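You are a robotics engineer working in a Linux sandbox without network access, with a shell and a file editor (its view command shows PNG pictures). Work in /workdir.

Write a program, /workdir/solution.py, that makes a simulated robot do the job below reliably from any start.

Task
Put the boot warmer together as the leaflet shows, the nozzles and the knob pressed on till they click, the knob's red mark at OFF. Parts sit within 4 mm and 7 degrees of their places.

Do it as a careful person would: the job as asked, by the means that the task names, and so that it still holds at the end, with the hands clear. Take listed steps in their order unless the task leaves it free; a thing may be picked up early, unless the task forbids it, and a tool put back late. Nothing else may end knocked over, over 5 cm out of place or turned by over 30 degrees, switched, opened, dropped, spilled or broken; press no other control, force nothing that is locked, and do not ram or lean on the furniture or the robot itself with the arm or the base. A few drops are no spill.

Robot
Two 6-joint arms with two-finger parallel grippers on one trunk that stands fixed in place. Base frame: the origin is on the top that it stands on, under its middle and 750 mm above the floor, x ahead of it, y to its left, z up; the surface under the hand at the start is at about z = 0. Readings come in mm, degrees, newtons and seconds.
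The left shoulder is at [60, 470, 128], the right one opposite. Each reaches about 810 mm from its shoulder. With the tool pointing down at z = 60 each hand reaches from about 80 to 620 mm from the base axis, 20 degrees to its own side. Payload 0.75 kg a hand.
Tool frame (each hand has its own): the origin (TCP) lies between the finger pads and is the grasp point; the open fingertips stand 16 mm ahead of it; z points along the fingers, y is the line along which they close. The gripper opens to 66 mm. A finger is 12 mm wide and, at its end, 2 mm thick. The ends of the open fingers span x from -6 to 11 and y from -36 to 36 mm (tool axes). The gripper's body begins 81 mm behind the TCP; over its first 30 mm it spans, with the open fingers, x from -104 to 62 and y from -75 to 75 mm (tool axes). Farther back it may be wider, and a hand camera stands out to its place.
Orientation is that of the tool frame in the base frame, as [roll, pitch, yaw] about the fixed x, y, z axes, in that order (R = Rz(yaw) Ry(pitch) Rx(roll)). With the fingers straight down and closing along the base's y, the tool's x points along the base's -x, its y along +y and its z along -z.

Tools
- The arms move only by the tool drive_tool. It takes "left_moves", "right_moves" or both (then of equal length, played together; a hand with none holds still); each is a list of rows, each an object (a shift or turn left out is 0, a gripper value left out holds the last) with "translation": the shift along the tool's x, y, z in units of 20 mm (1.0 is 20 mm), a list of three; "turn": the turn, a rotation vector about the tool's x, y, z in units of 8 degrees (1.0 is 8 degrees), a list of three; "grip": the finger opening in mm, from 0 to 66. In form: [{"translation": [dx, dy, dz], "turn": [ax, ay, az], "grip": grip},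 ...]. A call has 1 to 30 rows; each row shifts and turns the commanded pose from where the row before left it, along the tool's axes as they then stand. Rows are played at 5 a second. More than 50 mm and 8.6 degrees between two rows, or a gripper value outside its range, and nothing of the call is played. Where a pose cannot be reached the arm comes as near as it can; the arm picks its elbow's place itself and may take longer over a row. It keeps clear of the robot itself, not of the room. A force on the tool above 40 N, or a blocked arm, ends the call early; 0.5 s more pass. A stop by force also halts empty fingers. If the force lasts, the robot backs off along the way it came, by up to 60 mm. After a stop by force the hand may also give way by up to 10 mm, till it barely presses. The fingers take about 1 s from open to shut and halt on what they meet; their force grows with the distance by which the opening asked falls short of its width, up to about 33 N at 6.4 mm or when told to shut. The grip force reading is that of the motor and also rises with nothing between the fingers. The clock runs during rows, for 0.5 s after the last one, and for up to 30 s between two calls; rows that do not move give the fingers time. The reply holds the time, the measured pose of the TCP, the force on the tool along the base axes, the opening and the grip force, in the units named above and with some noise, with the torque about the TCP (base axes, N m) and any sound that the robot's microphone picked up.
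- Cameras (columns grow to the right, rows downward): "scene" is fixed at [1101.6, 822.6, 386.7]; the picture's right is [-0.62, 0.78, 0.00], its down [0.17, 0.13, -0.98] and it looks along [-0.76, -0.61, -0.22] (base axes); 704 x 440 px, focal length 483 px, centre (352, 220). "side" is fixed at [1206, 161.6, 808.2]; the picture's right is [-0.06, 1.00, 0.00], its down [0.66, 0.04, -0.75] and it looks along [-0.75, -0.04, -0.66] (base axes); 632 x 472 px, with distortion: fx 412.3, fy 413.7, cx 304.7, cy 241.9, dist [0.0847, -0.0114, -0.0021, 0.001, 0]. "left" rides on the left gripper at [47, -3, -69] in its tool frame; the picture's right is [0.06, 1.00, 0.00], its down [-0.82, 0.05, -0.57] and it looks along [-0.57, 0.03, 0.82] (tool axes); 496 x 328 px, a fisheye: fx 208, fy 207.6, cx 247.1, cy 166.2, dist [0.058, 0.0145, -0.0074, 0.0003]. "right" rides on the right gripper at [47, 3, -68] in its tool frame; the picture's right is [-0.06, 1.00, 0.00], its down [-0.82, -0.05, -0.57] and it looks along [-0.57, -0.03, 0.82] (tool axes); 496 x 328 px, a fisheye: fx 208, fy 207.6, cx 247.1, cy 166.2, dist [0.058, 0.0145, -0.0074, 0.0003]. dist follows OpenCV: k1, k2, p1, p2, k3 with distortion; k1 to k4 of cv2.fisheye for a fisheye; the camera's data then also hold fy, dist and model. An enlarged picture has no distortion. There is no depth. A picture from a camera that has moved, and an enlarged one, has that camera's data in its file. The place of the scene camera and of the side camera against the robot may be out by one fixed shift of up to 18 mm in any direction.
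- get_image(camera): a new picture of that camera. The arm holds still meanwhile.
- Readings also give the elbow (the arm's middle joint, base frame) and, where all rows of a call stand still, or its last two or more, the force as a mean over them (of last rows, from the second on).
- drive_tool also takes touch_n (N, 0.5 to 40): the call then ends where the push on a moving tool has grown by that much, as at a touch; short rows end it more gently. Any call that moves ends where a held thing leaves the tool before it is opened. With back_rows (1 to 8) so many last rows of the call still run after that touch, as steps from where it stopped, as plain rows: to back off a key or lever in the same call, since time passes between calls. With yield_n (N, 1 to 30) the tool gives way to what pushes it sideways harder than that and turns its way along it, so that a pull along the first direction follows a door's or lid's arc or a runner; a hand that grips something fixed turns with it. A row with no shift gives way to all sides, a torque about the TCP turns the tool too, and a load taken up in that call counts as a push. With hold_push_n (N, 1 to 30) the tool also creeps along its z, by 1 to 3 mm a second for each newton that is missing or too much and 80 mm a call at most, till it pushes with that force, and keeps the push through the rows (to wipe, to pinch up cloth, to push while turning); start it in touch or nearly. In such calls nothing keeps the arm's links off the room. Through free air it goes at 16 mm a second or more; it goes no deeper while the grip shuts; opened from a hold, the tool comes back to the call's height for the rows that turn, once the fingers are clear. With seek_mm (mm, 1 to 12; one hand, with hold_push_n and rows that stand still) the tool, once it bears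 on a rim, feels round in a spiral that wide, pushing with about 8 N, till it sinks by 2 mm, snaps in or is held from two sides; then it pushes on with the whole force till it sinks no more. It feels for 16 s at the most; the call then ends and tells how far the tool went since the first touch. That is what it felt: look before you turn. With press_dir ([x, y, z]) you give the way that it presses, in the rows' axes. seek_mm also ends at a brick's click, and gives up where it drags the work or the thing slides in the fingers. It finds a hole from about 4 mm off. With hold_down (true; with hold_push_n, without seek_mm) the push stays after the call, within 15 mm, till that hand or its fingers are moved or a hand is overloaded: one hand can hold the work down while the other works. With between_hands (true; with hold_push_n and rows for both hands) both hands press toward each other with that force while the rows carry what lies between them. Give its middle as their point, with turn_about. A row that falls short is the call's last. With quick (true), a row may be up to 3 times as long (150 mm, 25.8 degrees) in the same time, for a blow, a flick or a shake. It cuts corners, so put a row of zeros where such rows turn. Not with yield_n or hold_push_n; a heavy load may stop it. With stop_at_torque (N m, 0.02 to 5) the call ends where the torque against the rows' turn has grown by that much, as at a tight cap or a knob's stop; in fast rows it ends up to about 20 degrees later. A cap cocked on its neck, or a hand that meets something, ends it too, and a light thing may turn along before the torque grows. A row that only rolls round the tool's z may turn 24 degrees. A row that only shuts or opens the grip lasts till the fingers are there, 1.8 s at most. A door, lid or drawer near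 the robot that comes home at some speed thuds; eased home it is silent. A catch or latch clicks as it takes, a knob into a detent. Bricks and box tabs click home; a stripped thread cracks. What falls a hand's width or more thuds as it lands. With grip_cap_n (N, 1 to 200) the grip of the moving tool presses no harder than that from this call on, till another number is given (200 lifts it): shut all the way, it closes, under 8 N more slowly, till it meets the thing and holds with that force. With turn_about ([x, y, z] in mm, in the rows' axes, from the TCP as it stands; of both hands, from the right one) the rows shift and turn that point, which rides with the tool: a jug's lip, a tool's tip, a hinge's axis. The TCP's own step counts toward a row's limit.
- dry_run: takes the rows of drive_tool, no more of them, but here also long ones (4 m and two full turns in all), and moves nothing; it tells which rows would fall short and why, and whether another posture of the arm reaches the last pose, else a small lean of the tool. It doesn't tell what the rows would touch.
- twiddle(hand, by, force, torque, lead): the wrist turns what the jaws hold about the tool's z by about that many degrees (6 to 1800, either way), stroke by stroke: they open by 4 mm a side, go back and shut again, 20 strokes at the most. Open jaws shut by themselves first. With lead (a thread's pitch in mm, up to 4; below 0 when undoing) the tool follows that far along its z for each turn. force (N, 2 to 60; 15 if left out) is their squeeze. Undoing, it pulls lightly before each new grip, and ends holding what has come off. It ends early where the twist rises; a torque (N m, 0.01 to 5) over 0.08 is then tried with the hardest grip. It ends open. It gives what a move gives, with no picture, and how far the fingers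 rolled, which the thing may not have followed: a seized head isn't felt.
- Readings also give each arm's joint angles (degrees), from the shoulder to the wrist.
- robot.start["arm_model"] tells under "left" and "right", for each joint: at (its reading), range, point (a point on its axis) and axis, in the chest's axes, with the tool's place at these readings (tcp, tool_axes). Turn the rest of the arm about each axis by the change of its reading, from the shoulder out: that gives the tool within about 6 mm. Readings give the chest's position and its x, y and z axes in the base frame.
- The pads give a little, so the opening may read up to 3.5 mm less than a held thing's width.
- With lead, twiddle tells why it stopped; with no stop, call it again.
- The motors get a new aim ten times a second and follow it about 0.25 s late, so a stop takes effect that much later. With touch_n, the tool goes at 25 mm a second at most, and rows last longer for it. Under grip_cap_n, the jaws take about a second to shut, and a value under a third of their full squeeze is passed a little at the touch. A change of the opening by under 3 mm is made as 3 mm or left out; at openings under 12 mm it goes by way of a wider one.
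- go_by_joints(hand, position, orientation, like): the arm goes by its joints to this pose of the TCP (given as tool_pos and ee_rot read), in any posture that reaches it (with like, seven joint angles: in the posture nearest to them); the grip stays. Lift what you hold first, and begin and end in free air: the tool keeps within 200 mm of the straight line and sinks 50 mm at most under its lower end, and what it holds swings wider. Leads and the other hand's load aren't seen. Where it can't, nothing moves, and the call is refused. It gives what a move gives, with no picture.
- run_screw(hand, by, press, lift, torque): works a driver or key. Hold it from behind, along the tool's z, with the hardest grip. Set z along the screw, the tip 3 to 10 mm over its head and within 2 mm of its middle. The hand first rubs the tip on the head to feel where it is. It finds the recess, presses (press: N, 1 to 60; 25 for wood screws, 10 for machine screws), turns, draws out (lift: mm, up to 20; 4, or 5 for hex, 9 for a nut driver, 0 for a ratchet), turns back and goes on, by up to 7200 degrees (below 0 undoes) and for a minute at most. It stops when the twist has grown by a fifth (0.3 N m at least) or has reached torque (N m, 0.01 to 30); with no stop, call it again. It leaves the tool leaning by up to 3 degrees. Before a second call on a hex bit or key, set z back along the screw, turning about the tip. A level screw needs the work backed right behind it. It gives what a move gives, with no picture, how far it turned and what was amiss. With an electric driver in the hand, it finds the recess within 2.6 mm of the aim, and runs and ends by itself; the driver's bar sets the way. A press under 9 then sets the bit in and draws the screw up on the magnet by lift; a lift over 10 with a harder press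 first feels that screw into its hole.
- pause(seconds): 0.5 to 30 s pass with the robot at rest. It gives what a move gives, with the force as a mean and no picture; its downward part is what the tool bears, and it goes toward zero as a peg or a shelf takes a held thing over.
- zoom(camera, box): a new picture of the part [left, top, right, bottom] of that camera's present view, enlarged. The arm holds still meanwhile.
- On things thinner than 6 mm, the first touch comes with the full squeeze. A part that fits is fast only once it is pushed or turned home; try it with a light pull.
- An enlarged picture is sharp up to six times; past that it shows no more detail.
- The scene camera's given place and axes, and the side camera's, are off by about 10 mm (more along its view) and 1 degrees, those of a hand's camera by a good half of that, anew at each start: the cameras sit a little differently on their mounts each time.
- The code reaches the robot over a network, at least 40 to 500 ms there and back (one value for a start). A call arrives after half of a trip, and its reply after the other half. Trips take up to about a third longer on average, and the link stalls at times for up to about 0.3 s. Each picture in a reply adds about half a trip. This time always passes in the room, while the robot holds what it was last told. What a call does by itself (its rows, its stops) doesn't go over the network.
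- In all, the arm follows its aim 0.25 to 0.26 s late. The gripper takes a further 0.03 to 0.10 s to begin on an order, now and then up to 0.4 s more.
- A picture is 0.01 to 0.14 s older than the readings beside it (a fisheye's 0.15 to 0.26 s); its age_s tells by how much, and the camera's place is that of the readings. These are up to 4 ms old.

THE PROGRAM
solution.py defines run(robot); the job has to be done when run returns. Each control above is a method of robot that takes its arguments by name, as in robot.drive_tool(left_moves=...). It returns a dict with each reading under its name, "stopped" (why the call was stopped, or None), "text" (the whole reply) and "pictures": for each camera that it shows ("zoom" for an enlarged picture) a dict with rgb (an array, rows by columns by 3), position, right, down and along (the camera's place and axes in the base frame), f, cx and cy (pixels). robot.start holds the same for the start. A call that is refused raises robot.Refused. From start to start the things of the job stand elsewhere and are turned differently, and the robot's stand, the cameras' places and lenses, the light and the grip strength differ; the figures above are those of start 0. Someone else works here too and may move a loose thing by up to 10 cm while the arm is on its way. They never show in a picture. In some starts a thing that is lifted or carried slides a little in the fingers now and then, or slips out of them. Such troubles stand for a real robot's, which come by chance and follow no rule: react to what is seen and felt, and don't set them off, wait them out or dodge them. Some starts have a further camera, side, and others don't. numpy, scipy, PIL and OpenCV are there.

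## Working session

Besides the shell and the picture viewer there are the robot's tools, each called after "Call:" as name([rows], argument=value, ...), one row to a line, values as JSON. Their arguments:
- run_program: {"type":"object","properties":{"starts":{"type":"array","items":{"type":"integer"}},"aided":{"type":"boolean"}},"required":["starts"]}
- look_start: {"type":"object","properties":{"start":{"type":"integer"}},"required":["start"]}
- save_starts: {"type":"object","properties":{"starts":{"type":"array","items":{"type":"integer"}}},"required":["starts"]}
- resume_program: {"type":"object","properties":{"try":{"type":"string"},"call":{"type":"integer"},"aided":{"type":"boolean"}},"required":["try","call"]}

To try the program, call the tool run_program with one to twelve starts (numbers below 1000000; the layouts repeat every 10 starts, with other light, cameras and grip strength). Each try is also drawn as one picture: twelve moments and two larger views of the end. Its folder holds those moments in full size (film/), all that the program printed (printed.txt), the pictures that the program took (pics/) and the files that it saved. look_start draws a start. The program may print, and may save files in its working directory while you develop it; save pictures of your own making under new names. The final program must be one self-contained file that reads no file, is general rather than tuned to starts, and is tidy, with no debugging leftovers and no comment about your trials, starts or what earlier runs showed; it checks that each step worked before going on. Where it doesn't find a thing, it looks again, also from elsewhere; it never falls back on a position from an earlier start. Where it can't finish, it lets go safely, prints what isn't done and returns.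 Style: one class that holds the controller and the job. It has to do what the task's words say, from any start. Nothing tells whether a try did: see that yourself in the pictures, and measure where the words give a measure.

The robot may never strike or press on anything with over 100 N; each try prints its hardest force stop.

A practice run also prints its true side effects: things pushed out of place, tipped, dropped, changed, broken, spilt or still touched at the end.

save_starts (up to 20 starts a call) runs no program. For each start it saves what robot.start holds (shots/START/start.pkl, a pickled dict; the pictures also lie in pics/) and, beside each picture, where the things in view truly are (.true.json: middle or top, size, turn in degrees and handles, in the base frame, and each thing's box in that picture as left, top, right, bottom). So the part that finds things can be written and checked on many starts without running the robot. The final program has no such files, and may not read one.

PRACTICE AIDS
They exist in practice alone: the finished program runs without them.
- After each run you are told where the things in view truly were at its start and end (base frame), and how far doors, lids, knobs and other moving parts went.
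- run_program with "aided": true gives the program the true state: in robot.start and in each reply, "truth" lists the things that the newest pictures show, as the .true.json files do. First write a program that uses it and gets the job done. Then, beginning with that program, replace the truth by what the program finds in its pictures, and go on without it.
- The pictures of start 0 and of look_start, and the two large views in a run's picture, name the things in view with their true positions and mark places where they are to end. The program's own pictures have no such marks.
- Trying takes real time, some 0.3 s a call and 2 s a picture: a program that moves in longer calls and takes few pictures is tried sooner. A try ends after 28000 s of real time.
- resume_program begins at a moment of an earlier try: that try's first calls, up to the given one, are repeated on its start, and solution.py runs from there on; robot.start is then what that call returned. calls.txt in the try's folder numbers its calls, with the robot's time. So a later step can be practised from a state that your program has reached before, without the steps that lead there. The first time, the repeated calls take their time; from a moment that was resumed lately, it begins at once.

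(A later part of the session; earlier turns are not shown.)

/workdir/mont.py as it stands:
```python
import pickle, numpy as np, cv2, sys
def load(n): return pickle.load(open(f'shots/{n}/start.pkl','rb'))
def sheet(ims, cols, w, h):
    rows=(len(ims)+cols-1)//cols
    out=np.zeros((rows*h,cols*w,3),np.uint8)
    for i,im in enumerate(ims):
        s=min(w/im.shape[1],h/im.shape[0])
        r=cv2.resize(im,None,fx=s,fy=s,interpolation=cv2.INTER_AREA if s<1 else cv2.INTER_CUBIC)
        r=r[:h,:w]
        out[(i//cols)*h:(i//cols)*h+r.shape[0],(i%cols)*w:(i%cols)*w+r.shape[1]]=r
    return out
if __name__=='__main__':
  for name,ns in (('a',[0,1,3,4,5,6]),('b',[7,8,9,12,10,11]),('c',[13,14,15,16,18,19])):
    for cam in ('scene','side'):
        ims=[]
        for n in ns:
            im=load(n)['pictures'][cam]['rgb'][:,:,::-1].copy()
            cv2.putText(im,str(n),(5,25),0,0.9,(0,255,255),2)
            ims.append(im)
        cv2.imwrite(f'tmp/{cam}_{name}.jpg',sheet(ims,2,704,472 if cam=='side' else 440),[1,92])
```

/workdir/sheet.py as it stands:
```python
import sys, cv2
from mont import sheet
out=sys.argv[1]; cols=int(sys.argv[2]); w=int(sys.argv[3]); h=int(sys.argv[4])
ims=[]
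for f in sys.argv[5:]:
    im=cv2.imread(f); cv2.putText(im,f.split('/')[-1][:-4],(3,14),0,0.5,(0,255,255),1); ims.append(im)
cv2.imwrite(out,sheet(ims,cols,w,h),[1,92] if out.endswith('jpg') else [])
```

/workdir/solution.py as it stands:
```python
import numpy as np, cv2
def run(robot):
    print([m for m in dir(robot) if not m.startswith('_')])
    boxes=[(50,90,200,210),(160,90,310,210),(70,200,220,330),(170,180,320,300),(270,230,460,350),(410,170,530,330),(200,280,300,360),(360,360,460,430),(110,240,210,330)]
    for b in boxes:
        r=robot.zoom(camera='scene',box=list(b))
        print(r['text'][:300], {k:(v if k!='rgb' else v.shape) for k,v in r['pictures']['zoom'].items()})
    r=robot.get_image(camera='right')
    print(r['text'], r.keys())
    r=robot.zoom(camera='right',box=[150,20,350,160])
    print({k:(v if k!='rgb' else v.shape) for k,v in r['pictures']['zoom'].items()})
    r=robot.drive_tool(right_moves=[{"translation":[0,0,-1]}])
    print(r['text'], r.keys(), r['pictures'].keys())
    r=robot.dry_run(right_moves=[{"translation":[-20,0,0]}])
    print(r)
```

View /workdir/runs/002_start4/film.png

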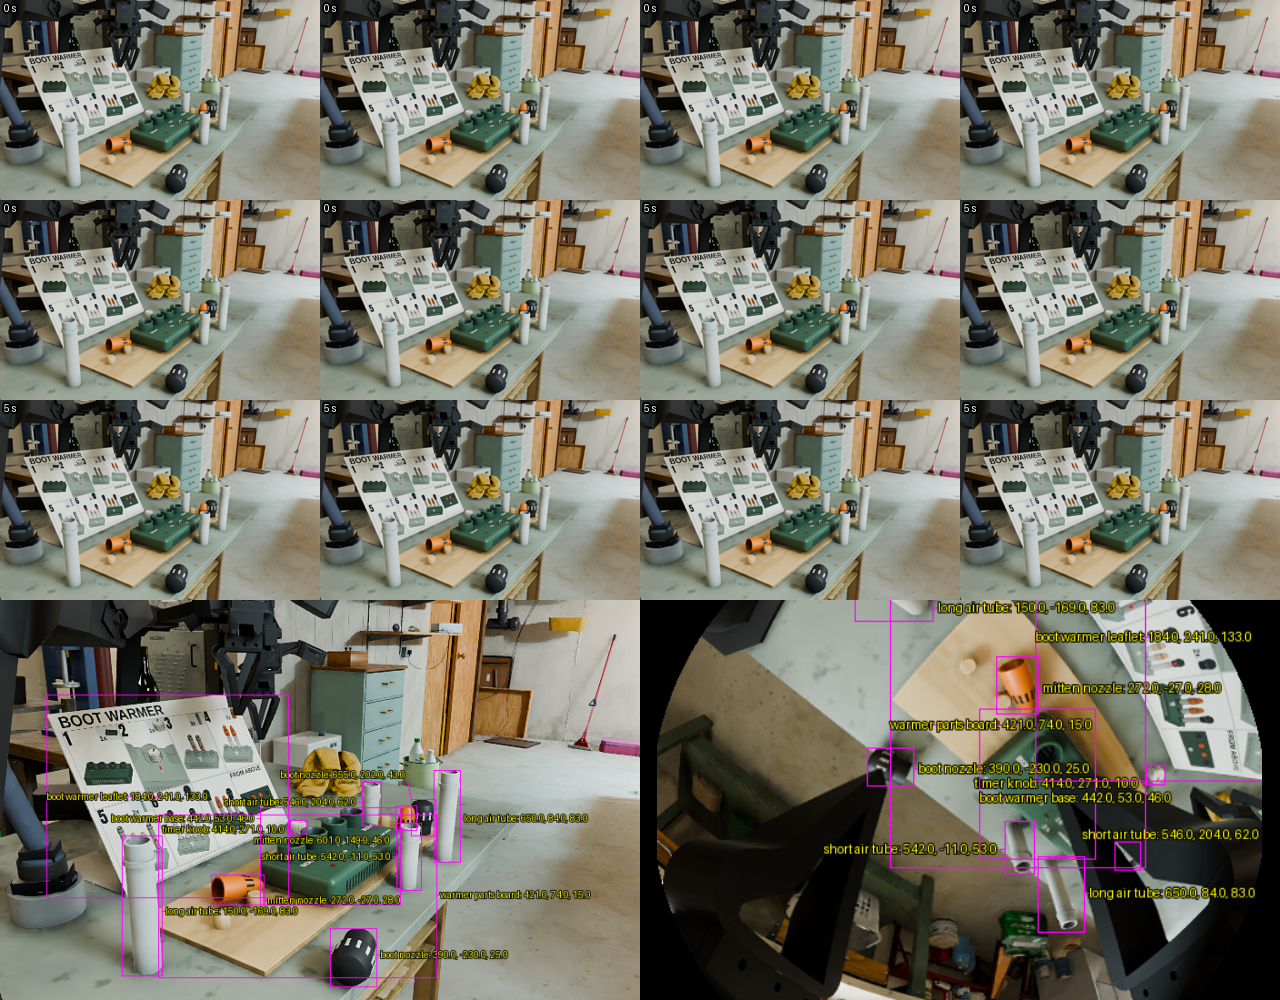

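```bash
cd /workdir; cat > t1.py <<'E'
import pickle, numpy as np
from scipy.spatial.transform import Rotation as Rot
np.set_printoptions(precision=3,suppress=True,linewidth=150)
for n in (0,1,7):
  s=pickle.load(open(f'shots/{n}/start.pkl','rb'))
  for h in ('left','right'):
    m=s['arm_model'][h]
    P=np.array(m['point']);A=np.array(m['axis']);at=np.radians(m['at']);tcp=np.array(m['tcp']);R=np.array(m['tool_axes']).T
    for i in range(7):
        if i==2: continue
        r=Rot.from_rotvec(-at[i]*A[i]/np.linalg.norm(A[i])).as_matrix()
        P[i+1:]=(P[i+1:]-P[i])@r.T+P[i];A[i+1:]=A[i+1:]@r.T;tcp=r@(tcp-P[i])+P[i];R=r@R
    print(n,h,'tcp',tcp)
    if n==0: print(np.c_[P,A]);print(R)
    Rt=Rot.from_euler('xyz',s[h+'_ee_rot'],degrees=True).as_matrix();p=s['pictures'][h]
    print(' cam',Rt.T@(p['position']-s[h+'_tool_pos']),Rt.T@p['right'],Rt.T@p['down'],Rt.T@p['along'],p['f'],p['cx'],p['cy'],p.get('model'),p['rgb'].shape)
for n in range(20):
    try: s=pickle.load(open(f'shots/{n}/start.pkl','rb'))
    except: continue
    print(n,[(c,p['f'],p['cx'],p['cy'],p.get('model'),p['rgb'].shape[:2]) for c,p in s['pictures'].items() if c!='right'])
E
python3 t1.py
```

```text
0 left tcp [119.389 469.929 799.761]
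[[ 60.    470.    -48.      0.      0.     -1.   ]
 [ 60.    470.      0.     -0.      1.      0.   ]
 [ 60.    470.      0.      0.      0.      0.   ]
 [119.524 470.023 299.993  -0.      1.      0.   ]
 [119.461 469.995 500.021   0.     -0.     -1.   ]
 [119.48  469.981 600.034  -0.      1.      0.   ]
 [119.46  469.972 704.801   0.     -0.     -1.   ]]
[[ 1.     0.001 -0.001]
 [-0.001  1.     0.   ]
 [ 0.001 -0.     1.   ]]
 cam [ 47.594  -3.279 -68.698] [ 0.058  0.998 -0.   ] [-0.818  0.047 -0.574] [-0.573  0.034  0.819] 208.0 247.1 166.2 fisheye (328, 496, 3)
0 right tcp [ 119.498 -469.924  799.764]
[[  60.    -470.     -48.       0.       0.       1.   ]
 [  60.    -470.       0.      -0.       1.       0.   ]
 [  60.    -470.       0.       0.       0.       0.   ]
 [ 119.516 -469.958  300.054   -0.       1.       0.   ]
 [ 119.606 -470.03   500.083    0.       0.       1.   ]
 [ 119.544 -469.988  600.049    0.       1.       0.   ]
 [ 119.588 -469.992  704.858   -0.      -0.       1.   ]]
[[ 1.    -0.001 -0.001]
 [ 0.001  1.    -0.   ]
 [ 0.001  0.     1.   ]]
 cam [ 47.273   2.61  -67.597] [-0.061  0.998  0.   ] [-0.817 -0.05  -0.574] [-0.573 -0.035  0.819] 208.0 247.1 166.2 fisheye (328, 496, 3)
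1 left tcp [119.409 470.036 799.853]
 cam [ 47.26   -3.621 -68.68 ] [ 0.058  0.998 -0.   ] [-0.815  0.047 -0.577] [-0.576  0.033  0.817] 208.0 247.1 166.2 fisheye (328, 496, 3)
1 right tcp [ 119.45  -470.02   799.696]
 cam [ 47.395   2.369 -68.023] [-0.061  0.998 -0.001] [-0.816 -0.05  -0.576] [-0.575 -0.034  0.817] 208.0 247.1 166.2 fisheye (328, 496, 3)
7 left tcp [119.464 470.032 799.882]
 cam [ 46.553  -3.502 -68.583] [ 0.06   0.998 -0.001] [-0.817  0.049 -0.574] [-0.573  0.035  0.819] 208.0 247.1 166.2 fisheye (328, 496, 3)
7 right tcp [ 119.383 -469.972  799.742]
 cam [ 47.333   2.2   -67.927] [-0.06   0.998  0.   ] [-0.817 -0.049 -0.575] [-0.574 -0.035  0.818] 208.0 247.1 166.2 fisheye (328, 496, 3)
0 [('scene', 482.8, 352.0, 220.0, None, (440, 704)), ('left', 208.0, 247.1, 166.2, 'fisheye', (328, 496)), ('side', 412.3, 304.7, 241.9, 'radial', (472, 632))]
1 [('scene', 541.2, 352.0, 220.0, None, (440, 704)), ('left', 208.0, 247.1, 166.2, 'fisheye', (328, 496)), ('side', 548.3, 304.7, 241.9, 'radial', (472, 632))]
3 [('scene', 604.4, 352.0, 220.0, None, (440, 704)), ('left', 208.0, 247.1, 166.2, 'fisheye', (328, 496)), ('side', 501.5, 304.7, 241.9, 'radial', (472, 632))]
4 [('scene', 597.8, 352.0, 220.0, None, (440, 704)), ('left', 208.0, 247.1, 166.2, 'fisheye', (328, 496)), ('side', 637.5, 304.7, 241.9, 'radial', (472, 632))]
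5 [('scene', 604.4, 352.0, 220.0, None, (440, 704)), ('left', 208.0, 247.1, 166.2, 'fisheye', (328, 496)), ('side', 637.5, 304.7, 241.9, 'radial', (472, 632))]
6 [('scene', 546.5, 352.0, 220.0, None, (440, 704)), ('left', 208.0, 247.1, 166.2, 'fisheye', (328, 496)), ('side', 637.5, 304.7, 241.9, 'radial', (472, 632))]
7 [('scene', 604.4, 352.0, 220.0, None, (440, 704)), ('left', 208.0, 247.1, 166.2, 'fisheye', (328, 496)), ('side', 637.5, 304.7, 241.9, 'radial', (472, 632))]
8 [('scene', 481.4, 352.0, 220.0, None, (440, 704)), ('left', 208.0, 247.1, 166.2, 'fisheye', (328, 496)), ('side', 637.5, 304.7, 241.9, 'radial', (472, 632))]
9 [('scene', 585.4, 352.0, 220.0, None, (440, 704)), ('left', 208.0, 247.1, 166.2, 'fisheye', (328, 496)), ('side', 637.5, 304.7, 241.9, 'radial', (472, 632))]
10 [('scene', 492.9, 352.0, 220.0, None, (440, 704)), ('left', 208.0, 247.1, 166.2, 'fisheye', (328, 496)), ('side', 465.8, 304.7, 241.9, 'radial', (472, 632))]
11 [('scene', 553.2, 352.0, 220.0, None, (440, 704)), ('left', 208.0, 247.1, 166.2, 'fisheye', (328, 496)), ('side', 637.5, 304.7, 241.9, 'radial', (472, 632))]
12 [('scene', 588.5, 352.0, 220.0, None, (440, 704)), ('left', 208.0, 247.1, 166.2, 'fisheye', (328, 496)), ('side', 637.5, 304.7, 241.9, 'radial', (472, 632))]
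13 [('scene', 604.4, 352.0, 220.0, None, (440, 704)), ('left', 208.0, 247.1, 166.2, 'fisheye', (328, 496)), ('side', 415.5, 304.7, 241.9, 'radial', (472, 632))]
14 [('scene', 597.5, 352.0, 220.0, None, (440, 704)), ('left', 208.0, 247.1, 166.2, 'fisheye', (328, 496)), ('side', 521.2, 304.7, 241.9, 'radial', (472, 632))]
15 [('scene', 604.4, 352.0, 220.0, None, (440, 704)), ('left', 208.0, 247.1, 166.2, 'fisheye', (328, 496)), ('side', 493.5, 304.7, 241.9, 'radial', (472, 632))]
16 [('scene', 485.7, 352.0, 220.0, None, (440, 704)), ('left', 208.0, 247.1, 166.2, 'fisheye', (328, 496)), ('side', 410.3, 304.7, 241.9, 'radial', (472, 632))]
18 [('scene', 604.4, 352.0, 220.0, None, (440, 704)), ('left', 208.0, 247.1, 166.2, 'fisheye', (328, 496)), ('side', 434.3, 304.7, 241.9, 'radial', (472, 632))]
19 [('scene', 603.8, 352.0, 220.0, None, (440, 704)), ('left', 208.0, 247.1, 166.2, 'fisheye', (328, 496)), ('side', 637.5, 304.7, 241.9, 'radial', (472, 632))]
```

```bash
cd /workdir; cat > lib0.py <<'E'
import numpy as np, cv2, pickle
from scipy.spatial.transform import Rotation as Rot
np.set_printoptions(precision=2,suppress=True,linewidth=170)
SH={'left':np.array([60.,470,128]),'right':np.array([60.,-470,128])}
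SG={'left':np.array([-1,1,1,-1,1,-1.]),'right':np.ones(6)}
LO=np.radians([-175,-104,2,-175,-105,-175]);HI=np.radians([175,70,178,175,126,175])
def rz(a): c,s=np.cos(a),np.sin(a); return np.array([[c,-s,0],[s,c,0],[0,0,1]])
def ry(a): c,s=np.cos(a),np.sin(a); return np.array([[c,0,s],[0,1,0],[-s,0,c]])
def rx(a): c,s=np.cos(a),np.sin(a); return np.array([[1,0,0],[0,c,-s],[0,s,c]])
def T(R,p): M=np.eye(4);M[:3,:3]=R;M[:3,3]=p;return M
def fk(h,q):
    A=rz(q[0]);e=SH[h]+A@ry(q[1])@[59.5,0,300];B=A@ry(q[1]+q[2]);w=e+B@[0,0,300.]
    R=B@rz(q[3])@ry(q[4])@rz(q[5]);return T(R,w+R[:,2]*199.8)
def ik(h,M):
    w=M[:3,3]-199.8*M[:3,2]-SH[h];q1=np.arctan2(w[1],w[0]);r=np.hypot(w[0],w[1]);d=np.linalg.norm(w)
    L1=np.hypot(59.5,300);a0=np.arctan2(59.5,300);c=(d*d-L1*L1-9e4)/(2*L1*300)
    if abs(c)>1: return []
    b=np.arccos(c);q2=np.arctan2(r,w[2])-np.arctan2(300*np.sin(b),L1+300*np.cos(b))-a0;q3=b+a0
    W=(rz(q1)@ry(q2+q3)).T@M[:3,:3];q5=np.arccos(np.clip(W[2,2],-1,1));q4=np.arctan2(W[1,2],W[0,2]);q6=np.arctan2(W[2,1],-W[2,0])
    wr=lambda a:(a+np.pi)%(2*np.pi)-np.pi
    S=[np.array([q1,q2,q3,q4,q5,q6]),np.array([q1,q2,q3,wr(q4+np.pi),-q5,wr(q6+np.pi)])]
    return [q for q in S if (q>=LO).all() and (q<=HI).all()]
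def pose(r,h): return T(Rot.from_euler('xyz',r[h+'_ee_rot'],degrees=True).as_matrix(),r[h+'_tool_pos'])
def joints(r,h): return np.radians(np.delete(r[h+'_joint angles'],2))*SG[h]
def toolR(head,tilt,roll=0):
    return rz(np.radians(head))@ry(np.radians(180-tilt))@rz(np.radians(roll))
def rv(R): return Rot.from_matrix(R).as_rotvec()
def diff(A,B): return np.r_[B[:3,3]-A[:3,3],np.degrees(rv(B[:3,:3]@A[:3,:3].T))]
class Dev:
    def __init__(s,robot):
        s.rb=robot;s.r=robot.start;s.cmd={h:pose(s.r,h) for h in SH};s.log=[];s.n=0
    def rows(s,h,Ms,grip=None,**kw):
        rows=[];A=s.cmd[h]
        for M in Ms:
            D=np.linalg.inv(A)@M;row={'translation':list(D[:3,3]/20),'turn':list(np.degrees(rv(D[:3,:3]))/8)}
            if grip is not None: row['grip']=grip
            rows.append(row);A=M
        for i in range(0,len(rows),30):
            s.r=s.rb.drive_tool(**{h+'_moves':rows[i:i+30]},**kw)
            if s.r['stopped']: print('STOP',s.r['stopped']);s.cmd[h]=pose(s.r,h);return s.r
        s.cmd[h]=A;return s.r
    def line(s,h,M,step=30,grip=None,hold=0,**kw):
        A=s.cmd[h];w=rv(A[:3,:3].T@M[:3,:3]);n=max(1,int(np.ceil(max(np.linalg.norm(M[:3,3]-A[:3,3])/step,np.degrees(np.linalg.norm(w))/7))))
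        return s.rows(h,[T(A[:3,:3]@Rot.from_rotvec(w*k/n).as_matrix(),A[:3,3]+(M[:3,3]-A[:3,3])*k/n) for k in range(1,n+1)]+[M]*hold,grip,**kw)
    def jmove(s,h,M,grip=None):
        q0=joints(s.r,h);q0=min(ik(h,s.cmd[h]),key=lambda q:abs(q-q0).sum());S=ik(h,M)
        if not S: print('no ik');return None
        q1=min(S,key=lambda q:abs(q-q0).sum());n=1
        while True:
            Ms=[fk(h,q0+(q1-q0)*k/n) for k in range(n+1)];d=np.array([diff(a,b) for a,b in zip(Ms,Ms[1:])])
            if np.linalg.norm(d[:,:3],axis=1).max()<35 and np.linalg.norm(d[:,3:],axis=1).max()<8: break
            n+=1
        return s.rows(h,Ms[1:]+[Ms[-1]],grip)
    def grip(s,h,g,**kw): return s.rows(h,[s.cmd[h]]*1,g,**kw)
    def pic(s,cam,box=None,tag=''):
        r=s.rb.zoom(camera=cam,box=[int(b) for b in box]) if box is not None else s.rb.get_image(camera=cam)
        p=dict(next(iter(r['pictures'].values())));p.update(cam=cam,tag=tag,r={k:v for k,v in s.r.items() if k not in('pictures','arm_model')},cmd=dict(s.cmd),truth=r.get('truth'),box=box)
        s.log.append(p);return p
    def zoom_at(s,cam,P,rad,tag=''):
        p=s.rb.start['pictures'][cam];d=np.array(P)-p['position'];z=d@p['along'];u=p['cx']+p['f']*(d@p['right'])/z;v=p['cy']+p['f']*(d@p['down'])/z;k=p['f']*rad/z;H,W=p['rgb'].shape[:2]
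        return s.pic(cam,[max(0,u-k),max(0,v-k),min(W,u+k),min(H,v+k)],tag)
    def save(s): pickle.dump(s.log,open('log.pkl','wb'))
    def show(s,h,t=''):
        print(t,h,'err',diff(s.cmd[h],pose(s.r,h)),'q',np.degrees(joints(s.r,h)),'F',s.r[h+'_wrist_force'],'op',s.r[h+'_opening'],s.r[h+'_grasp_force'])
def look_pose(P,R,d,ang=18):
    a=np.radians(ang);return T(R,np.array(P)-R@(np.array([47,0,-68])+d*np.array([-np.sin(a),0,np.cos(a)])))
E
cat > e1.py <<'E'
def run(robot):
    d=Dev(robot);P=np.array([430,65,60.])
    for c in ('scene','side'):
        d.zoom_at(c,P,150,'base')
    for h in SH: d.show(h,'start')
    for i in range(3):
        d.grip('right',66);d.show('right','zero row')
    d.jmove('left',T(toolR(-10,0),[400,480,330]));d.show('left')
    for h,views in (('right',[(55,20,0,330),(55,35,0,300),(55,50,0,300),(55,35,60,300),(55,35,-60,300),(55,30,150,300),(55,55,170,330),(55,55,-170,330),(30,40,0,300),(80,40,0,300),(55,70,170,380),(55,20,0,330)]),
                    ('left',[(-45,10,0,360),(-45,25,0,340),(-45,20,60,340),(-45,20,-60,340),(-45,20,150,330),(-45,40,170,330),(-45,40,-170,330),(-75,30,0,320),(-15,25,0,340),(-45,10,0,360)])):
        for hd,ti,ro,dist in views:
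            M=look_pose(P,toolR(hd,ti,ro),dist)
            print('target',M[:3,3])
            if M[2,3]<200: M[2,3]=200
            if d.jmove(h,M) is None: continue
            d.show(h,str((hd,ti,ro)))
            d.pic(h,[140,5,354,200],'base')
        d.jmove(h,T(toolR(-10 if h=='left' else 10,0),[400,480 if h=='left' else -400,330]));d.show(h)
    d.save()
E
cat lib0.py e1.py > solution.py; python3 - <<'E'
import sys; sys.path.insert(0,'/workdir')
from lib0 import *
s=pickle.load(open('/workdir/shots/0/start.pkl','rb'))
for h in SH: print(diff(fk(h,joints(s,h)),pose(s,h)),np.degrees(ik(h,pose(s,h))),np.degrees(joints(s,h)))
P=np.array([430,65,60.])
for h,views in (('right',[(55,20,0,330),(55,35,0,300),(55,50,0,300),(55,35,60,300),(55,35,-60,300),(55,30,150,300),(55,55,170,330),(55,55,-170,330),(30,40,0,300),(80,40,0,300),(55,70,170,380),(55,20,0,330)]),
                    ('left',[(-45,10,0,360),(-45,25,0,340),(-45,20,60,340),(-45,20,-60,340),(-45,20,150,330),(-45,40,170,330),(-45,40,-170,330),(-75,30,0,320),(-15,25,0,340),(-45,10,0,360)])):
    for hd,ti,ro,dist in views:
        M=look_pose(P,toolR(hd,ti,ro),dist); print(h,hd,ti,ro,M[:3,3],[np.degrees(q).round() for q in ik(h,M)][:1])
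E
```

```text
[ 0.15 -0.12  0.41  0.04 -0.13  0.01] [[46.1   2.22 86.91  0.04 92.84 46.09]] [46.1  2.3 86.9  0.1 92.9 46.1]
[-0.2   0.35  0.38  0.05 -0.04  0.  ] [[51.55 15.4  66.93  0.   98.31 51.55]] [51.5 15.4 67.   0.  98.3 51.5]
right 55 20 0 [352.14 -46.2  272.22] [array([55., 19., 58., -0., 83.,  0.])]
right 55 35 0 [337.03 -67.77 211.8 ] [array([56.,  4., 96., -0., 46.,  1.])]
right 55 50 0 [317.66 -95.43 164.68] [array([ 56.,  -5., 122.,  -3.,  12.,   3.])]
right 55 35 60 [315.34 -29.74 224.91] [array([61.,  7., 89., -5., 50., 68.])]
right 55 35 -60 [380.19 -75.14 224.91] [array([ 50.,   7.,  89.,   4.,  49., -67.])]
right 55 30 150 [368.62  17.18 267.99] [array([ 58.,  26.,  51.,  -2.,  73., 153.])]
right 55 55 170 [324.48 -69.05 245.36] [array([ 57.,  -6., 110., 174., -21.,  -3.])]
right 55 55 -170 [340.12 -80.   245.36] [array([  54.,   -6.,  110.,    2.,   21., -173.])]
right 30 40 0 [278.7  -22.35 197.1 ] [array([ 74.,   9.,  94., -35.,  52.,  60.])]
right 80 40 0 [ 399.66 -107.05  197.1 ] [array([ 37.,   8.,  94.,  34.,  51., -59.])]
right 55 70 170 [ 275.45 -134.4   225.52] [array([  59.,  -22.,  139., -148.,    8.,  -40.])]
right 55 20 0 [352.14 -46.2  272.22] [array([55., 19., 58., -0., 83.,  0.])]
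left -45 10 0 [351.57 143.43 319.06] [array([-49.,  13.,  56.,   1., 101.,  -3.])]
left -45 25 0 [316.48 178.52 266.89] [array([-50., -10.,  98.,   2.,  68.,  -5.])]
left -45 20 60 [384.51 181.61 290.03] [array([-41.,   2.,  78.,  -1.,  80.,  64.])]
left -45 20 -60 [313.39 110.49 290.03] [array([-57.,   3.,  76.,   4.,  81., -72.])]
left -45 20 150 [421.61 112.26 307.31] [array([-45.,  20.,  49.,  -0.,  91., 150.])]
left -45 40 170 [354.33 154.17 283.13] [array([-48., -11., 100.,   2.,  51., 166.])]
left -45 40 -170 [340.83 140.67 283.13] [array([ -51.,  -10.,  100., -175.,  -51.,    2.])]
left -75 30 0 [387.79 222.55 238.73] [array([-27.,  -4.,  98., -24.,  67.,  54.])]
left -15 25 0 [274.93 106.55 266.89] [array([-69.,   2.,  84.,  20.,  79., -55.])]
left -45 10 0 [351.57 143.43 319.06] [array([-49.,  13.,  56.,   1., 101.,  -3.])]
```

Call:
run_program(starts=[8], aided=true)

```text
start 8: the program ran to its end; ended at 132 s after 54 calls; force stops 0; side effects: none; picture: runs/004_start8/film.png
truly, at the start (base frame, mm): long air tube middle [221.0, -249.0, 83.0], turned -109.0 degrees; short air tube middle [276.0, 160.0, 18.0], turned -132.0 degrees; short air tube middle [546.0, 204.0, 62.0], turned 45.0 degrees; long air tube middle [595.0, 253.0, 92.0], turned 45.0 degrees; boot nozzle middle [160.0, -173.0, 24.0], turned -134.0 degrees; mitten nozzle middle [356.0, -132.0, 28.0], turned 25.0 degrees; mitten nozzle middle [601.0, 148.0, 46.0], turned 45.0 degrees; boot nozzle middle [655.0, 202.0, 43.0], turned 45.0 degrees; timer knob middle [383.0, 251.0, 10.0], turned -123.0 degrees; empty cider bottle middle [85.0, 792.0, 200.0], turned -45.0 degrees; empty drink can middle [148.0, 912.0, 111.0], turned -23.0 degrees; boot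 warmer base middle [442.0, 53.0, 46.0], turned 45.0 degrees; warmer parts board middle [421.0, 74.0, 15.0], turned 45.0 degrees; empty drink can middle [141.0, 1018.0, 111.0], turned -67.0 degrees; yellow t-shirt middle [555.0, 599.0, 34.0], its own corners (two of the hem, then the upper outer ends) [[581.0, 663.0, 1.0], [578.0, 593.0, 1.0], [470.0, 528.0, 1.0], [510.0, 619.0, 1.0]], the middle of its top edge [529.0, 601.0, 64.0], 17% lying open; boot warmer leaflet middle [150.0, 260.0, 133.0], turned 35.0 degrees
truly, at the end (base frame, mm): long air tube middle [219.0, -251.0, 83.0], turned -99.0 degrees; short air tube middle [276.0, 160.0, 18.0], turned -132.0 degrees; short air tube middle [546.0, 204.0, 62.0], turned 45.0 degrees; long air tube middle [595.0, 253.0, 92.0], turned 45.0 degrees; boot nozzle middle [160.0, -173.0, 24.0], turned -134.0 degrees; mitten nozzle middle [356.0, -132.0, 28.0], turned 25.0 degrees; mitten nozzle middle [601.0, 148.0, 46.0], turned 45.0 degrees; boot nozzle middle [655.0, 202.0, 43.0], turned 45.0 degrees; timer knob middle [383.0, 251.0, 10.0], turned -123.0 degrees; yellow t-shirt middle [555.0, 599.0, 34.0], its own corners (two of the hem, then the upper outer ends) [[581.0, 663.0, 1.0], [578.0, 593.0, 1.0], [470.0, 528.0, 1.0], [510.0, 619.0, 1.0]], the middle of its top edge [529.0, 601.0, 64.0], 17% lying open; boot warmer leaflet middle [150.0, 260.0, 133.0], turned 35.0 degrees
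rr [-0.3  -2.75  3.2   0.05 -0.55  0.01] q [  74.4    8.1   93.7  145.   -52.6 -120.4] F [-1.1, -3.3, -2.1] op 66.0 0.0
target [ 399.66 -107.05  197.1 ]
(80, 40, 0) right err [ 1.34  2.05  1.    0.58 -0.18  0.04] q [ 36.7   8.6  93.6  34.7  51.5 -59. ] F [1.9, 1.1, 1.3] op 66.0 0.1
target [ 275.45 -134.4   225.52]
(55, 70, 170) right err [ 2.35  1.5   9.28  0.93 -1.33 -0.03] q [  59.2  -22.2  137.9 -149.6    8.4  -39.4] F [1.1, 3.0, 8.1] op 66.0 0.0
target [352.14 -46.2  272.22]
(55, 20, 0) right err [-2.24 -1.    3.18  0.06 -0.27  0.13] q [55.7 18.5 58.2 -0.4 83.1  0.5] F [-2.1, -2.7, -1.9] op 66.0 0.0
 right err [ 5.5   0.1  -5.9   0.62  0.52  0.3 ] q [ 11.1   2.1  68.8   0.8 109.6   1. ] F [5.0, 1.2, 3.3] op 66.0 0.1
target [351.57 143.43 319.06]
(-45, 10, 0) left err [-2.47 -0.33 -7.16  1.9   0.08  0.01] q [-49.4  12.9  57.2   2.  101.5  -3.7] F [-3.2, 3.9, -3.5] op 66.0 0.0
target [316.48 178.52 266.89]
(-45, 25, 0) left err [  1.92  -2.42 -14.49   2.34   0.77  -0.11] q [-50.2  -8.5  97.9   3.3  68.   -5.5] F [3.2, -3.4, 2.7] op 66.0 0.1
target [384.51 181.61 290.03]
(-45, 20, 60) left err [-1.81 -0.71 -6.53  1.33  0.12  0.04] q [-41.8   2.3  78.7  -0.2  80.   63.4] F [-3.0, 2.9, -1.6] op 66.0 0.1
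target [313.39 110.49 290.03]
(-45, 20, -60) left err [-1.39 -0.09 -7.93  1.45 -0.05 -0.27] q [-57.1   3.8  77.1   4.8  80.6 -71.7] F [-1.0, 2.3, -2.1] op 66.0 0.1
target [421.61 112.26 307.31]
(-45, 20, 150) left err [-1.11 -2.86 -7.61  1.46 -0.12 -0.02] q [-45.5  20.8  49.5   1.2  90.6 150. ] F [-3.7, 4.8, -3.9] op 66.0 0.1
target [354.33 154.17 283.13]
(-45, 40, 170) left err [  2.97  -2.97 -16.43   2.24   0.91   0.45] q [-48.5  -8.6 100.4   4.   50.6 165. ] F [3.7, -2.9, 1.6] op 66.0 0.0
target [340.83 140.67 283.13]
(-45, 40, -170) left err [  0.97  -2.07 -14.73   2.35   0.33  -0.19] q [ -52.    -8.8  100.4 -173.2  -50.8    1.3] F [0.0, -1.1, -2.0] op 66.0 0.1
target [387.79 222.55 238.73]
(-75, 30, 0) left err [-1.19 -0.65 -4.53  1.08 -0.16  0.35] q [-27.3  -4.1  98.4 -22.5  66.5  53. ] F [-1.8, 1.0, -0.8] op 66.0 0.0
target [274.93 106.55 266.89]
(-15, 25, 0) left err [-1.23  0.35 -9.09  1.33  0.05 -0.11] q [-69.    2.1  85.3  20.7  79.3 -55.1] F [-1.1, 3.3, -2.6] op 66.0 0.0
target [351.57 143.43 319.06]
(-45, 10, 0) left err [-1.17 -1.23 -7.96  1.19 -0.2   0.27] q [-49.2  12.6  57.9   1.8 100.4  -3.9] F [-4.0, 3.5, -3.4] op 66.0 0.0
 left err [ 6.1  -1.8  -6.3   0.76  0.88  0.09] q [  0.9   1.2  70.    0.8 109.8  11.1] F [4.2, 0.2, 2.9] op 66.0 0.0
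```

```bash
cd /workdir; ls runs; R=$(ls -d runs/*|tail -1); ls $R; cat $R/printed.txt | grep -v target
```

```text
002_start4
003_start6
004_start8
calls.txt
film
film.png
log.pkl
pics
printed.txt
solution.py
start left err [0. 0. 0. 0. 0. 0.] q [48.6  2.4 86.7  0.1 93.  48.6] F [0.5, -0.7, -0.5] op 66.0 0.0
start right err [0. 0. 0. 0. 0. 0.] q [ 53.6  27.1  49.    0.1 104.8  53.5] F [0.6, -0.3, -0.5] op 66.0 0.1
zero row right err [-0.1 -0.1 -0.3  0.   0.   0. ] q [ 53.6  27.1  49.1   0.1 104.8  53.5] F [1.1, 2.4, 2.7] op 66.0 0.0
zero row right err [-0.1 -0.1 -0.5  0.   0.1 -0. ] q [ 53.6  27.1  49.1   0.  104.8  53.5] F [0.6, 2.5, 2.5] op 66.0 0.0
zero row right err [-0.1 -0.2 -0.6  0.   0.1 -0. ] q [ 53.6  27.1  49.2   0.  104.7  53.5] F [1.0, 2.2, 2.0] op 66.0 0.1
 left err [  4.4   -2.2  -10.8    0.63   1.82  -0.2 ] q [  0.9   1.1  71.    0.7 109.7  11.4] F [-0.1, 0.3, -2.3] op 66.0 0.1
(55, 20, 0) right err [  2.96   1.5  -10.22  -1.15   0.81  -0.2 ] q [55.3 20.5 57.3 -0.1 83.6  0.4] F [3.4, 5.3, 2.2] op 66.0 0.0
(55, 35, 0) right err [ 1.87  0.47 -7.6  -0.85  0.7  -0.14] q [55.4  4.6 95.5 -0.2 46.2  0.6] F [3.0, 3.6, 1.5] op 66.0 0.1
(55, 50, 0) right err [ 1.94  0.53 -5.5  -0.57  0.4  -0.2 ] q [ 55.6  -6.6 117.7  -1.7  19.6   2.1] F [3.0, 2.9, -0.2] op 66.0 0.0
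(55, 35, 60) right err [-0.24 -3.36  2.79  0.27 -0.49 -0.1 ] q [61.2  6.3 89.4 -5.  49.1 68.3] F [-1.5, -3.0, -2.5] op 66.0 0.1
(55, 35, -60) right err [-1.69 -0.26  3.69  0.51 -0.22  0.18] q [ 49.9   6.5  88.9   4.1  49.3 -67. ] F [-0.5, 0.6, 1.2] op 66.0 0.1
(55, 30, 150) right err [-0.12 -2.68  3.91  0.34 -0.19  0.02] q [ 58.   25.2  51.3  -1.5  73.1 153. ] F [-2.7, -5.2, -3.8] op 66.0 0.0
(55, 55, 170) right err [ 0.52  2.05 -4.36 -0.09  0.3  -0.04] q [ 57.5  -5.7 110.5 174.4 -20.6  -3.2] F [1.2, 3.8, -0.7] op 66.0 0.0
(55, 55, -170) right err [ 0.28  1.7  -3.86  0.26  0.42 -0.19] q [  54.    -6.   110.7    2.7   20.3 -172.7] F [1.4, 3.2, 0.5] op 66.0 0.1
(30, 40, 0) right err [-0.3  -2.75  3.2   0.05 -0.55  0.01] q [  74.4    8.1   93.7  145.   -52.6 -120.4] F [-1.1, -3.3, -2.1] op 66.0 0.0
(80, 40, 0) right err [ 1.34  2.05  1.    0.58 -0.18  0.04] q [ 36.7   8.6  93.6  34.7  51.5 -59. ] F [1.9, 1.1, 1.3] op 66.0 0.1
(55, 70, 170) right err [ 2.35  1.5   9.28  0.93 -1.33 -0.03] q [  59.2  -22.2  137.9 -149.6    8.4  -39.4] F [1.1, 3.0, 8.1] op 66.0 0.0
(55, 20, 0) right err [-2.24 -1.    3.18  0.06 -0.27  0.13] q [55.7 18.5 58.2 -0.4 83.1  0.5] F [-2.1, -2.7, -1.9] op 66.0 0.0
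 right err [ 5.5   0.1  -5.9   0.62  0.52  0.3 ] q [ 11.1   2.1  68.8   0.8 109.6   1. ] F [5.0, 1.2, 3.3] op 66.0 0.1
(-45, 10, 0) left err [-2.47 -0.33 -7.16  1.9   0.08  0.01] q [-49.4  12.9  57.2   2.  101.5  -3.7] F [-3.2, 3.9, -3.5] op 66.0 0.0
(-45, 25, 0) left err [  1.92  -2.42 -14.49   2.34   0.77  -0.11] q [-50.2  -8.5  97.9   3.3  68.   -5.5] F [3.2, -3.4, 2.7] op 66.0 0.1
(-45, 20, 60) left err [-1.81 -0.71 -6.53  1.33  0.12  0.04] q [-41.8   2.3  78.7  -0.2  80.   63.4] F [-3.0, 2.9, -1.6] op 66.0 0.1
(-45, 20, -60) left err [-1.39 -0.09 -7.93  1.45 -0.05 -0.27] q [-57.1   3.8  77.1   4.8  80.6 -71.7] F [-1.0, 2.3, -2.1] op 66.0 0.1
(-45, 20, 150) left err [-1.11 -2.86 -7.61  1.46 -0.12 -0.02] q [-45.5  20.8  49.5   1.2  90.6 150. ] F [-3.7, 4.8, -3.9] op 66.0 0.1
(-45, 40, 170) left err [  2.97  -2.97 -16.43   2.24   0.91   0.45] q [-48.5  -8.6 100.4   4.   50.6 165. ] F [3.7, -2.9, 1.6] op 66.0 0.0
(-45, 40, -170) left err [  0.97  -2.07 -14.73   2.35   0.33  -0.19] q [ -52.    -8.8  100.4 -173.2  -50.8    1.3] F [0.0, -1.1, -2.0] op 66.0 0.1
(-75, 30, 0) left err [-1.19 -0.65 -4.53  1.08 -0.16  0.35] q [-27.3  -4.1  98.4 -22.5  66.5  53. ] F [-1.8, 1.0, -0.8] op 66.0 0.0
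(-15, 25, 0) left err [-1.23  0.35 -9.09  1.33  0.05 -0.11] q [-69.    2.1  85.3  20.7  79.3 -55.1] F [-1.1, 3.3, -2.6] op 66.0 0.0
(-45, 10, 0) left err [-1.17 -1.23 -7.96  1.19 -0.2   0.27] q [-49.2  12.6  57.9   1.8 100.4  -3.9] F [-4.0, 3.5, -3.4] op 66.0 0.0
 left err [ 6.1  -1.8  -6.3   0.76  0.88  0.09] q [  0.9   1.2  70.    0.8 109.8  11.1] F [4.2, 0.2, 2.9] op 66.0 0.0
```

```bash
cd /workdir; P=runs/004_start8/pics; python3 sheet.py tmp/a.jpg 4 372 372 $P/00[1-9]_zoom.png $P/01[0-9]_zoom.png $P/020_zoom.png
```

```text
[ WARN:0@0.073] global loadsave.cpp:275 findDecoder imread_('runs/004_start8/pics/020_zoom.png'): can't open/read file: check file path/integrity
Traceback (most recent call last):
  File "/workdir/sheet.py", line 7, in <module>
    cv2.imwrite(out,sheet(ims,cols,w,h),[1,92] if out.endswith('jpg') else [])
                    ~~~~~^^^^^^^^^^^^^^
  File "/workdir/mont.py", line 7, in sheet
    s=min(w/im.shape[1],h/im.shape[0])
            ^^^^^^^^
AttributeError: 'NoneType' object has no attribute 'shape'
```

View /workdir/tmp/a.jpg

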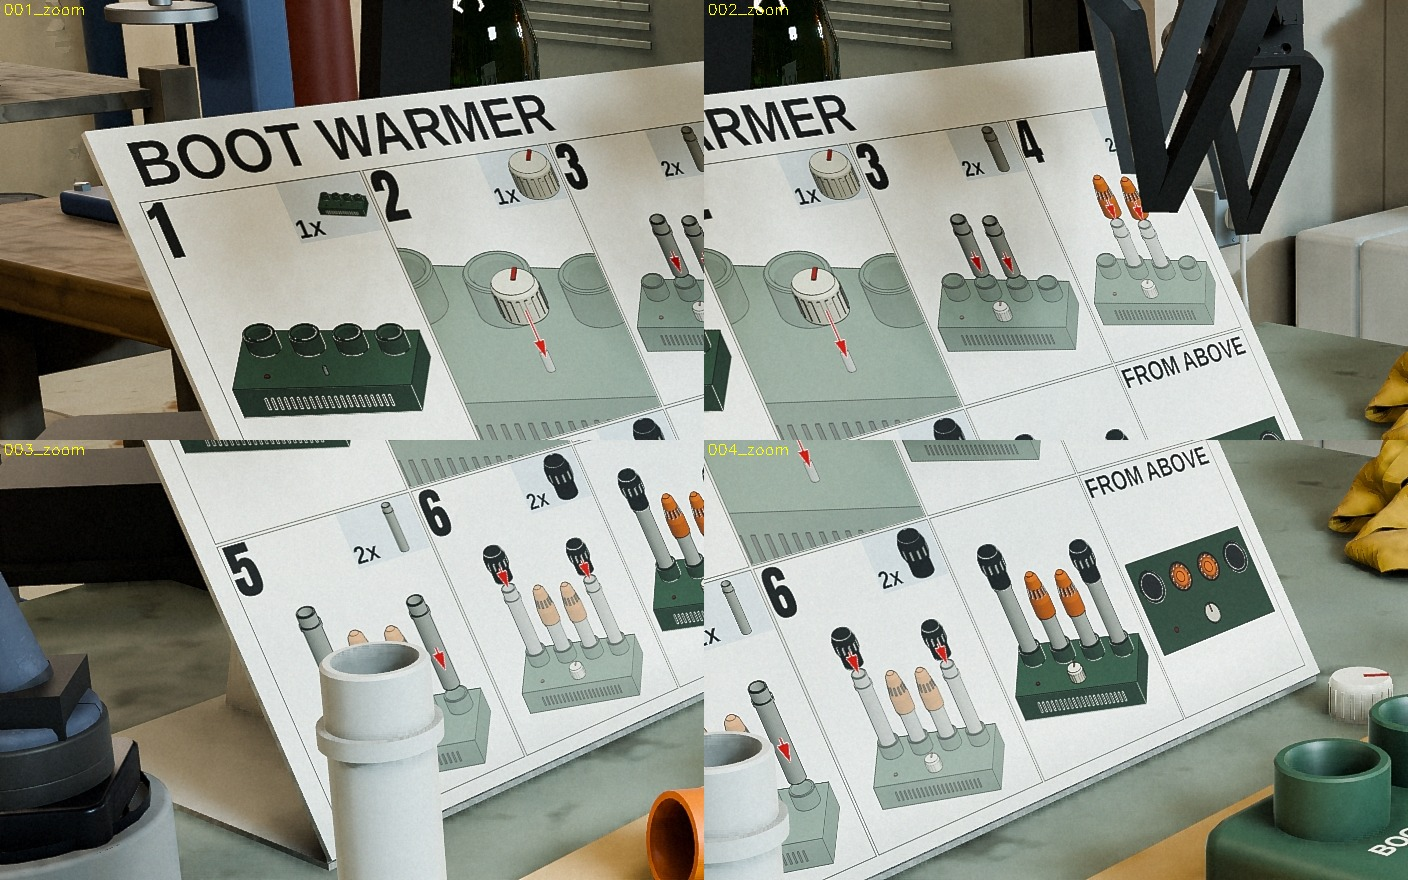

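```bash
cd /workdir; ls runs/004_start8/pics | grep png | tr '\n' ' '; cat > logsheet.py <<'E'
import sys, cv2, pickle
from mont import sheet
L=pickle.load(open(sys.argv[1],'rb')); cols=int(sys.argv[2]); w=int(sys.argv[3])
idx=eval(sys.argv[4]) if len(sys.argv)>4 else range(len(L))
ims=[]
for i in idx:
    im=L[i]['rgb'][:,:,::-1].copy(); cv2.putText(im,f"{i} {L[i]['cam']} {L[i].get('tag','')}",(3,18),0,0.7,(0,255,255),2); ims.append(im)
cv2.imwrite('tmp/a.jpg',sheet(ims,cols,w,w),[1,90]); print(len(L))
E
python3 logsheet.py runs/004_start8/log.pkl 5 300 "range(2,22)"
```

```text
000_left.png 000_right.png 000_scene.png 000_side.png 001_zoom.png 002_zoom.png 009_zoom.png 012_zoom.png 014_zoom.png 017_zoom.png 019_zoom.png 023_zoom.png 026_zoom.png 030_zoom.png 033_zoom.png 036_zoom.png 039_zoom.png 042_zoom.png 046_zoom.png 048_zoom.png 051_zoom.png 053_zoom.png 057_zoom.png 059_zoom.png 063_zoom.png 066_zoom.png 068_zoom.png 071_zoom.png 24
```

View /workdir/tmp/a.jpg

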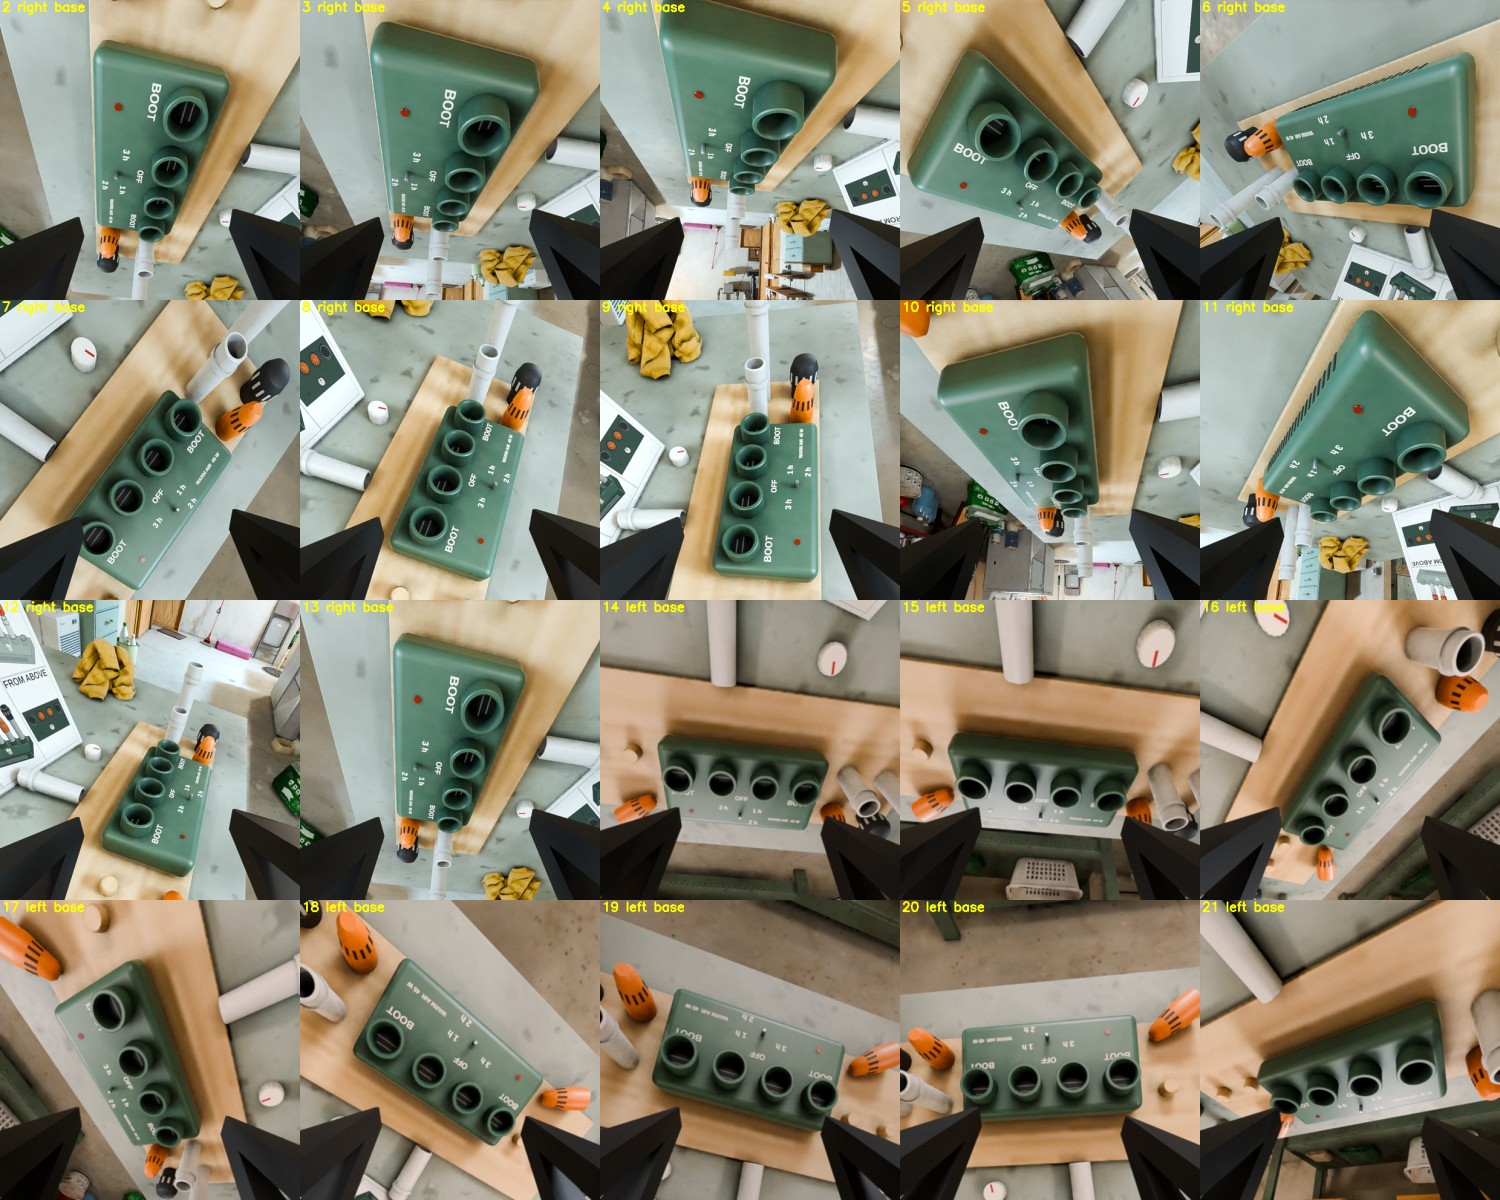

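```bash
cd /workdir; cat > t2.py <<'E'
from lib0 import *
from mont import sheet
L=pickle.load(open('runs/004_start8/log.pkl','rb'))
B=T(rz(np.radians(45)),[442,53,9])
def rect(p,z,s=2.4):
    u,v=np.meshgrid(np.arange(-150,150,1/s),np.arange(100,-100,-1/s))
    X=np.stack([u,v,0*u+z],-1)@B[:3,:3].T+B[:3,3]-p['position']
    d=X@p['along'];x=p['cx']+p['f']*(X@p['right'])/d;y=p['cy']+p['f']*(X@p['down'])/d
    im=cv2.remap(p['rgb'][:,:,::-1],x.astype('f4'),y.astype('f4'),cv2.INTER_CUBIC)
    for a in range(-150,150,10): cv2.line(im,(int((a+150)*s),0),(int((a+150)*s),12 if a%50 else 480),(0,255,255),1)
    for a in range(-100,100,10): cv2.line(im,(0,int((a+100)*s)),(12 if a%50 else 720,int((a+100)*s)),(0,255,255),1)
    return im
cv2.imwrite('tmp/a.jpg',sheet([rect(L[9],47),rect(L[9],73),rect(L[19],47),rect(L[1],47)],2,720,480))
E
python3 t2.py
```

```text
(no output)
```

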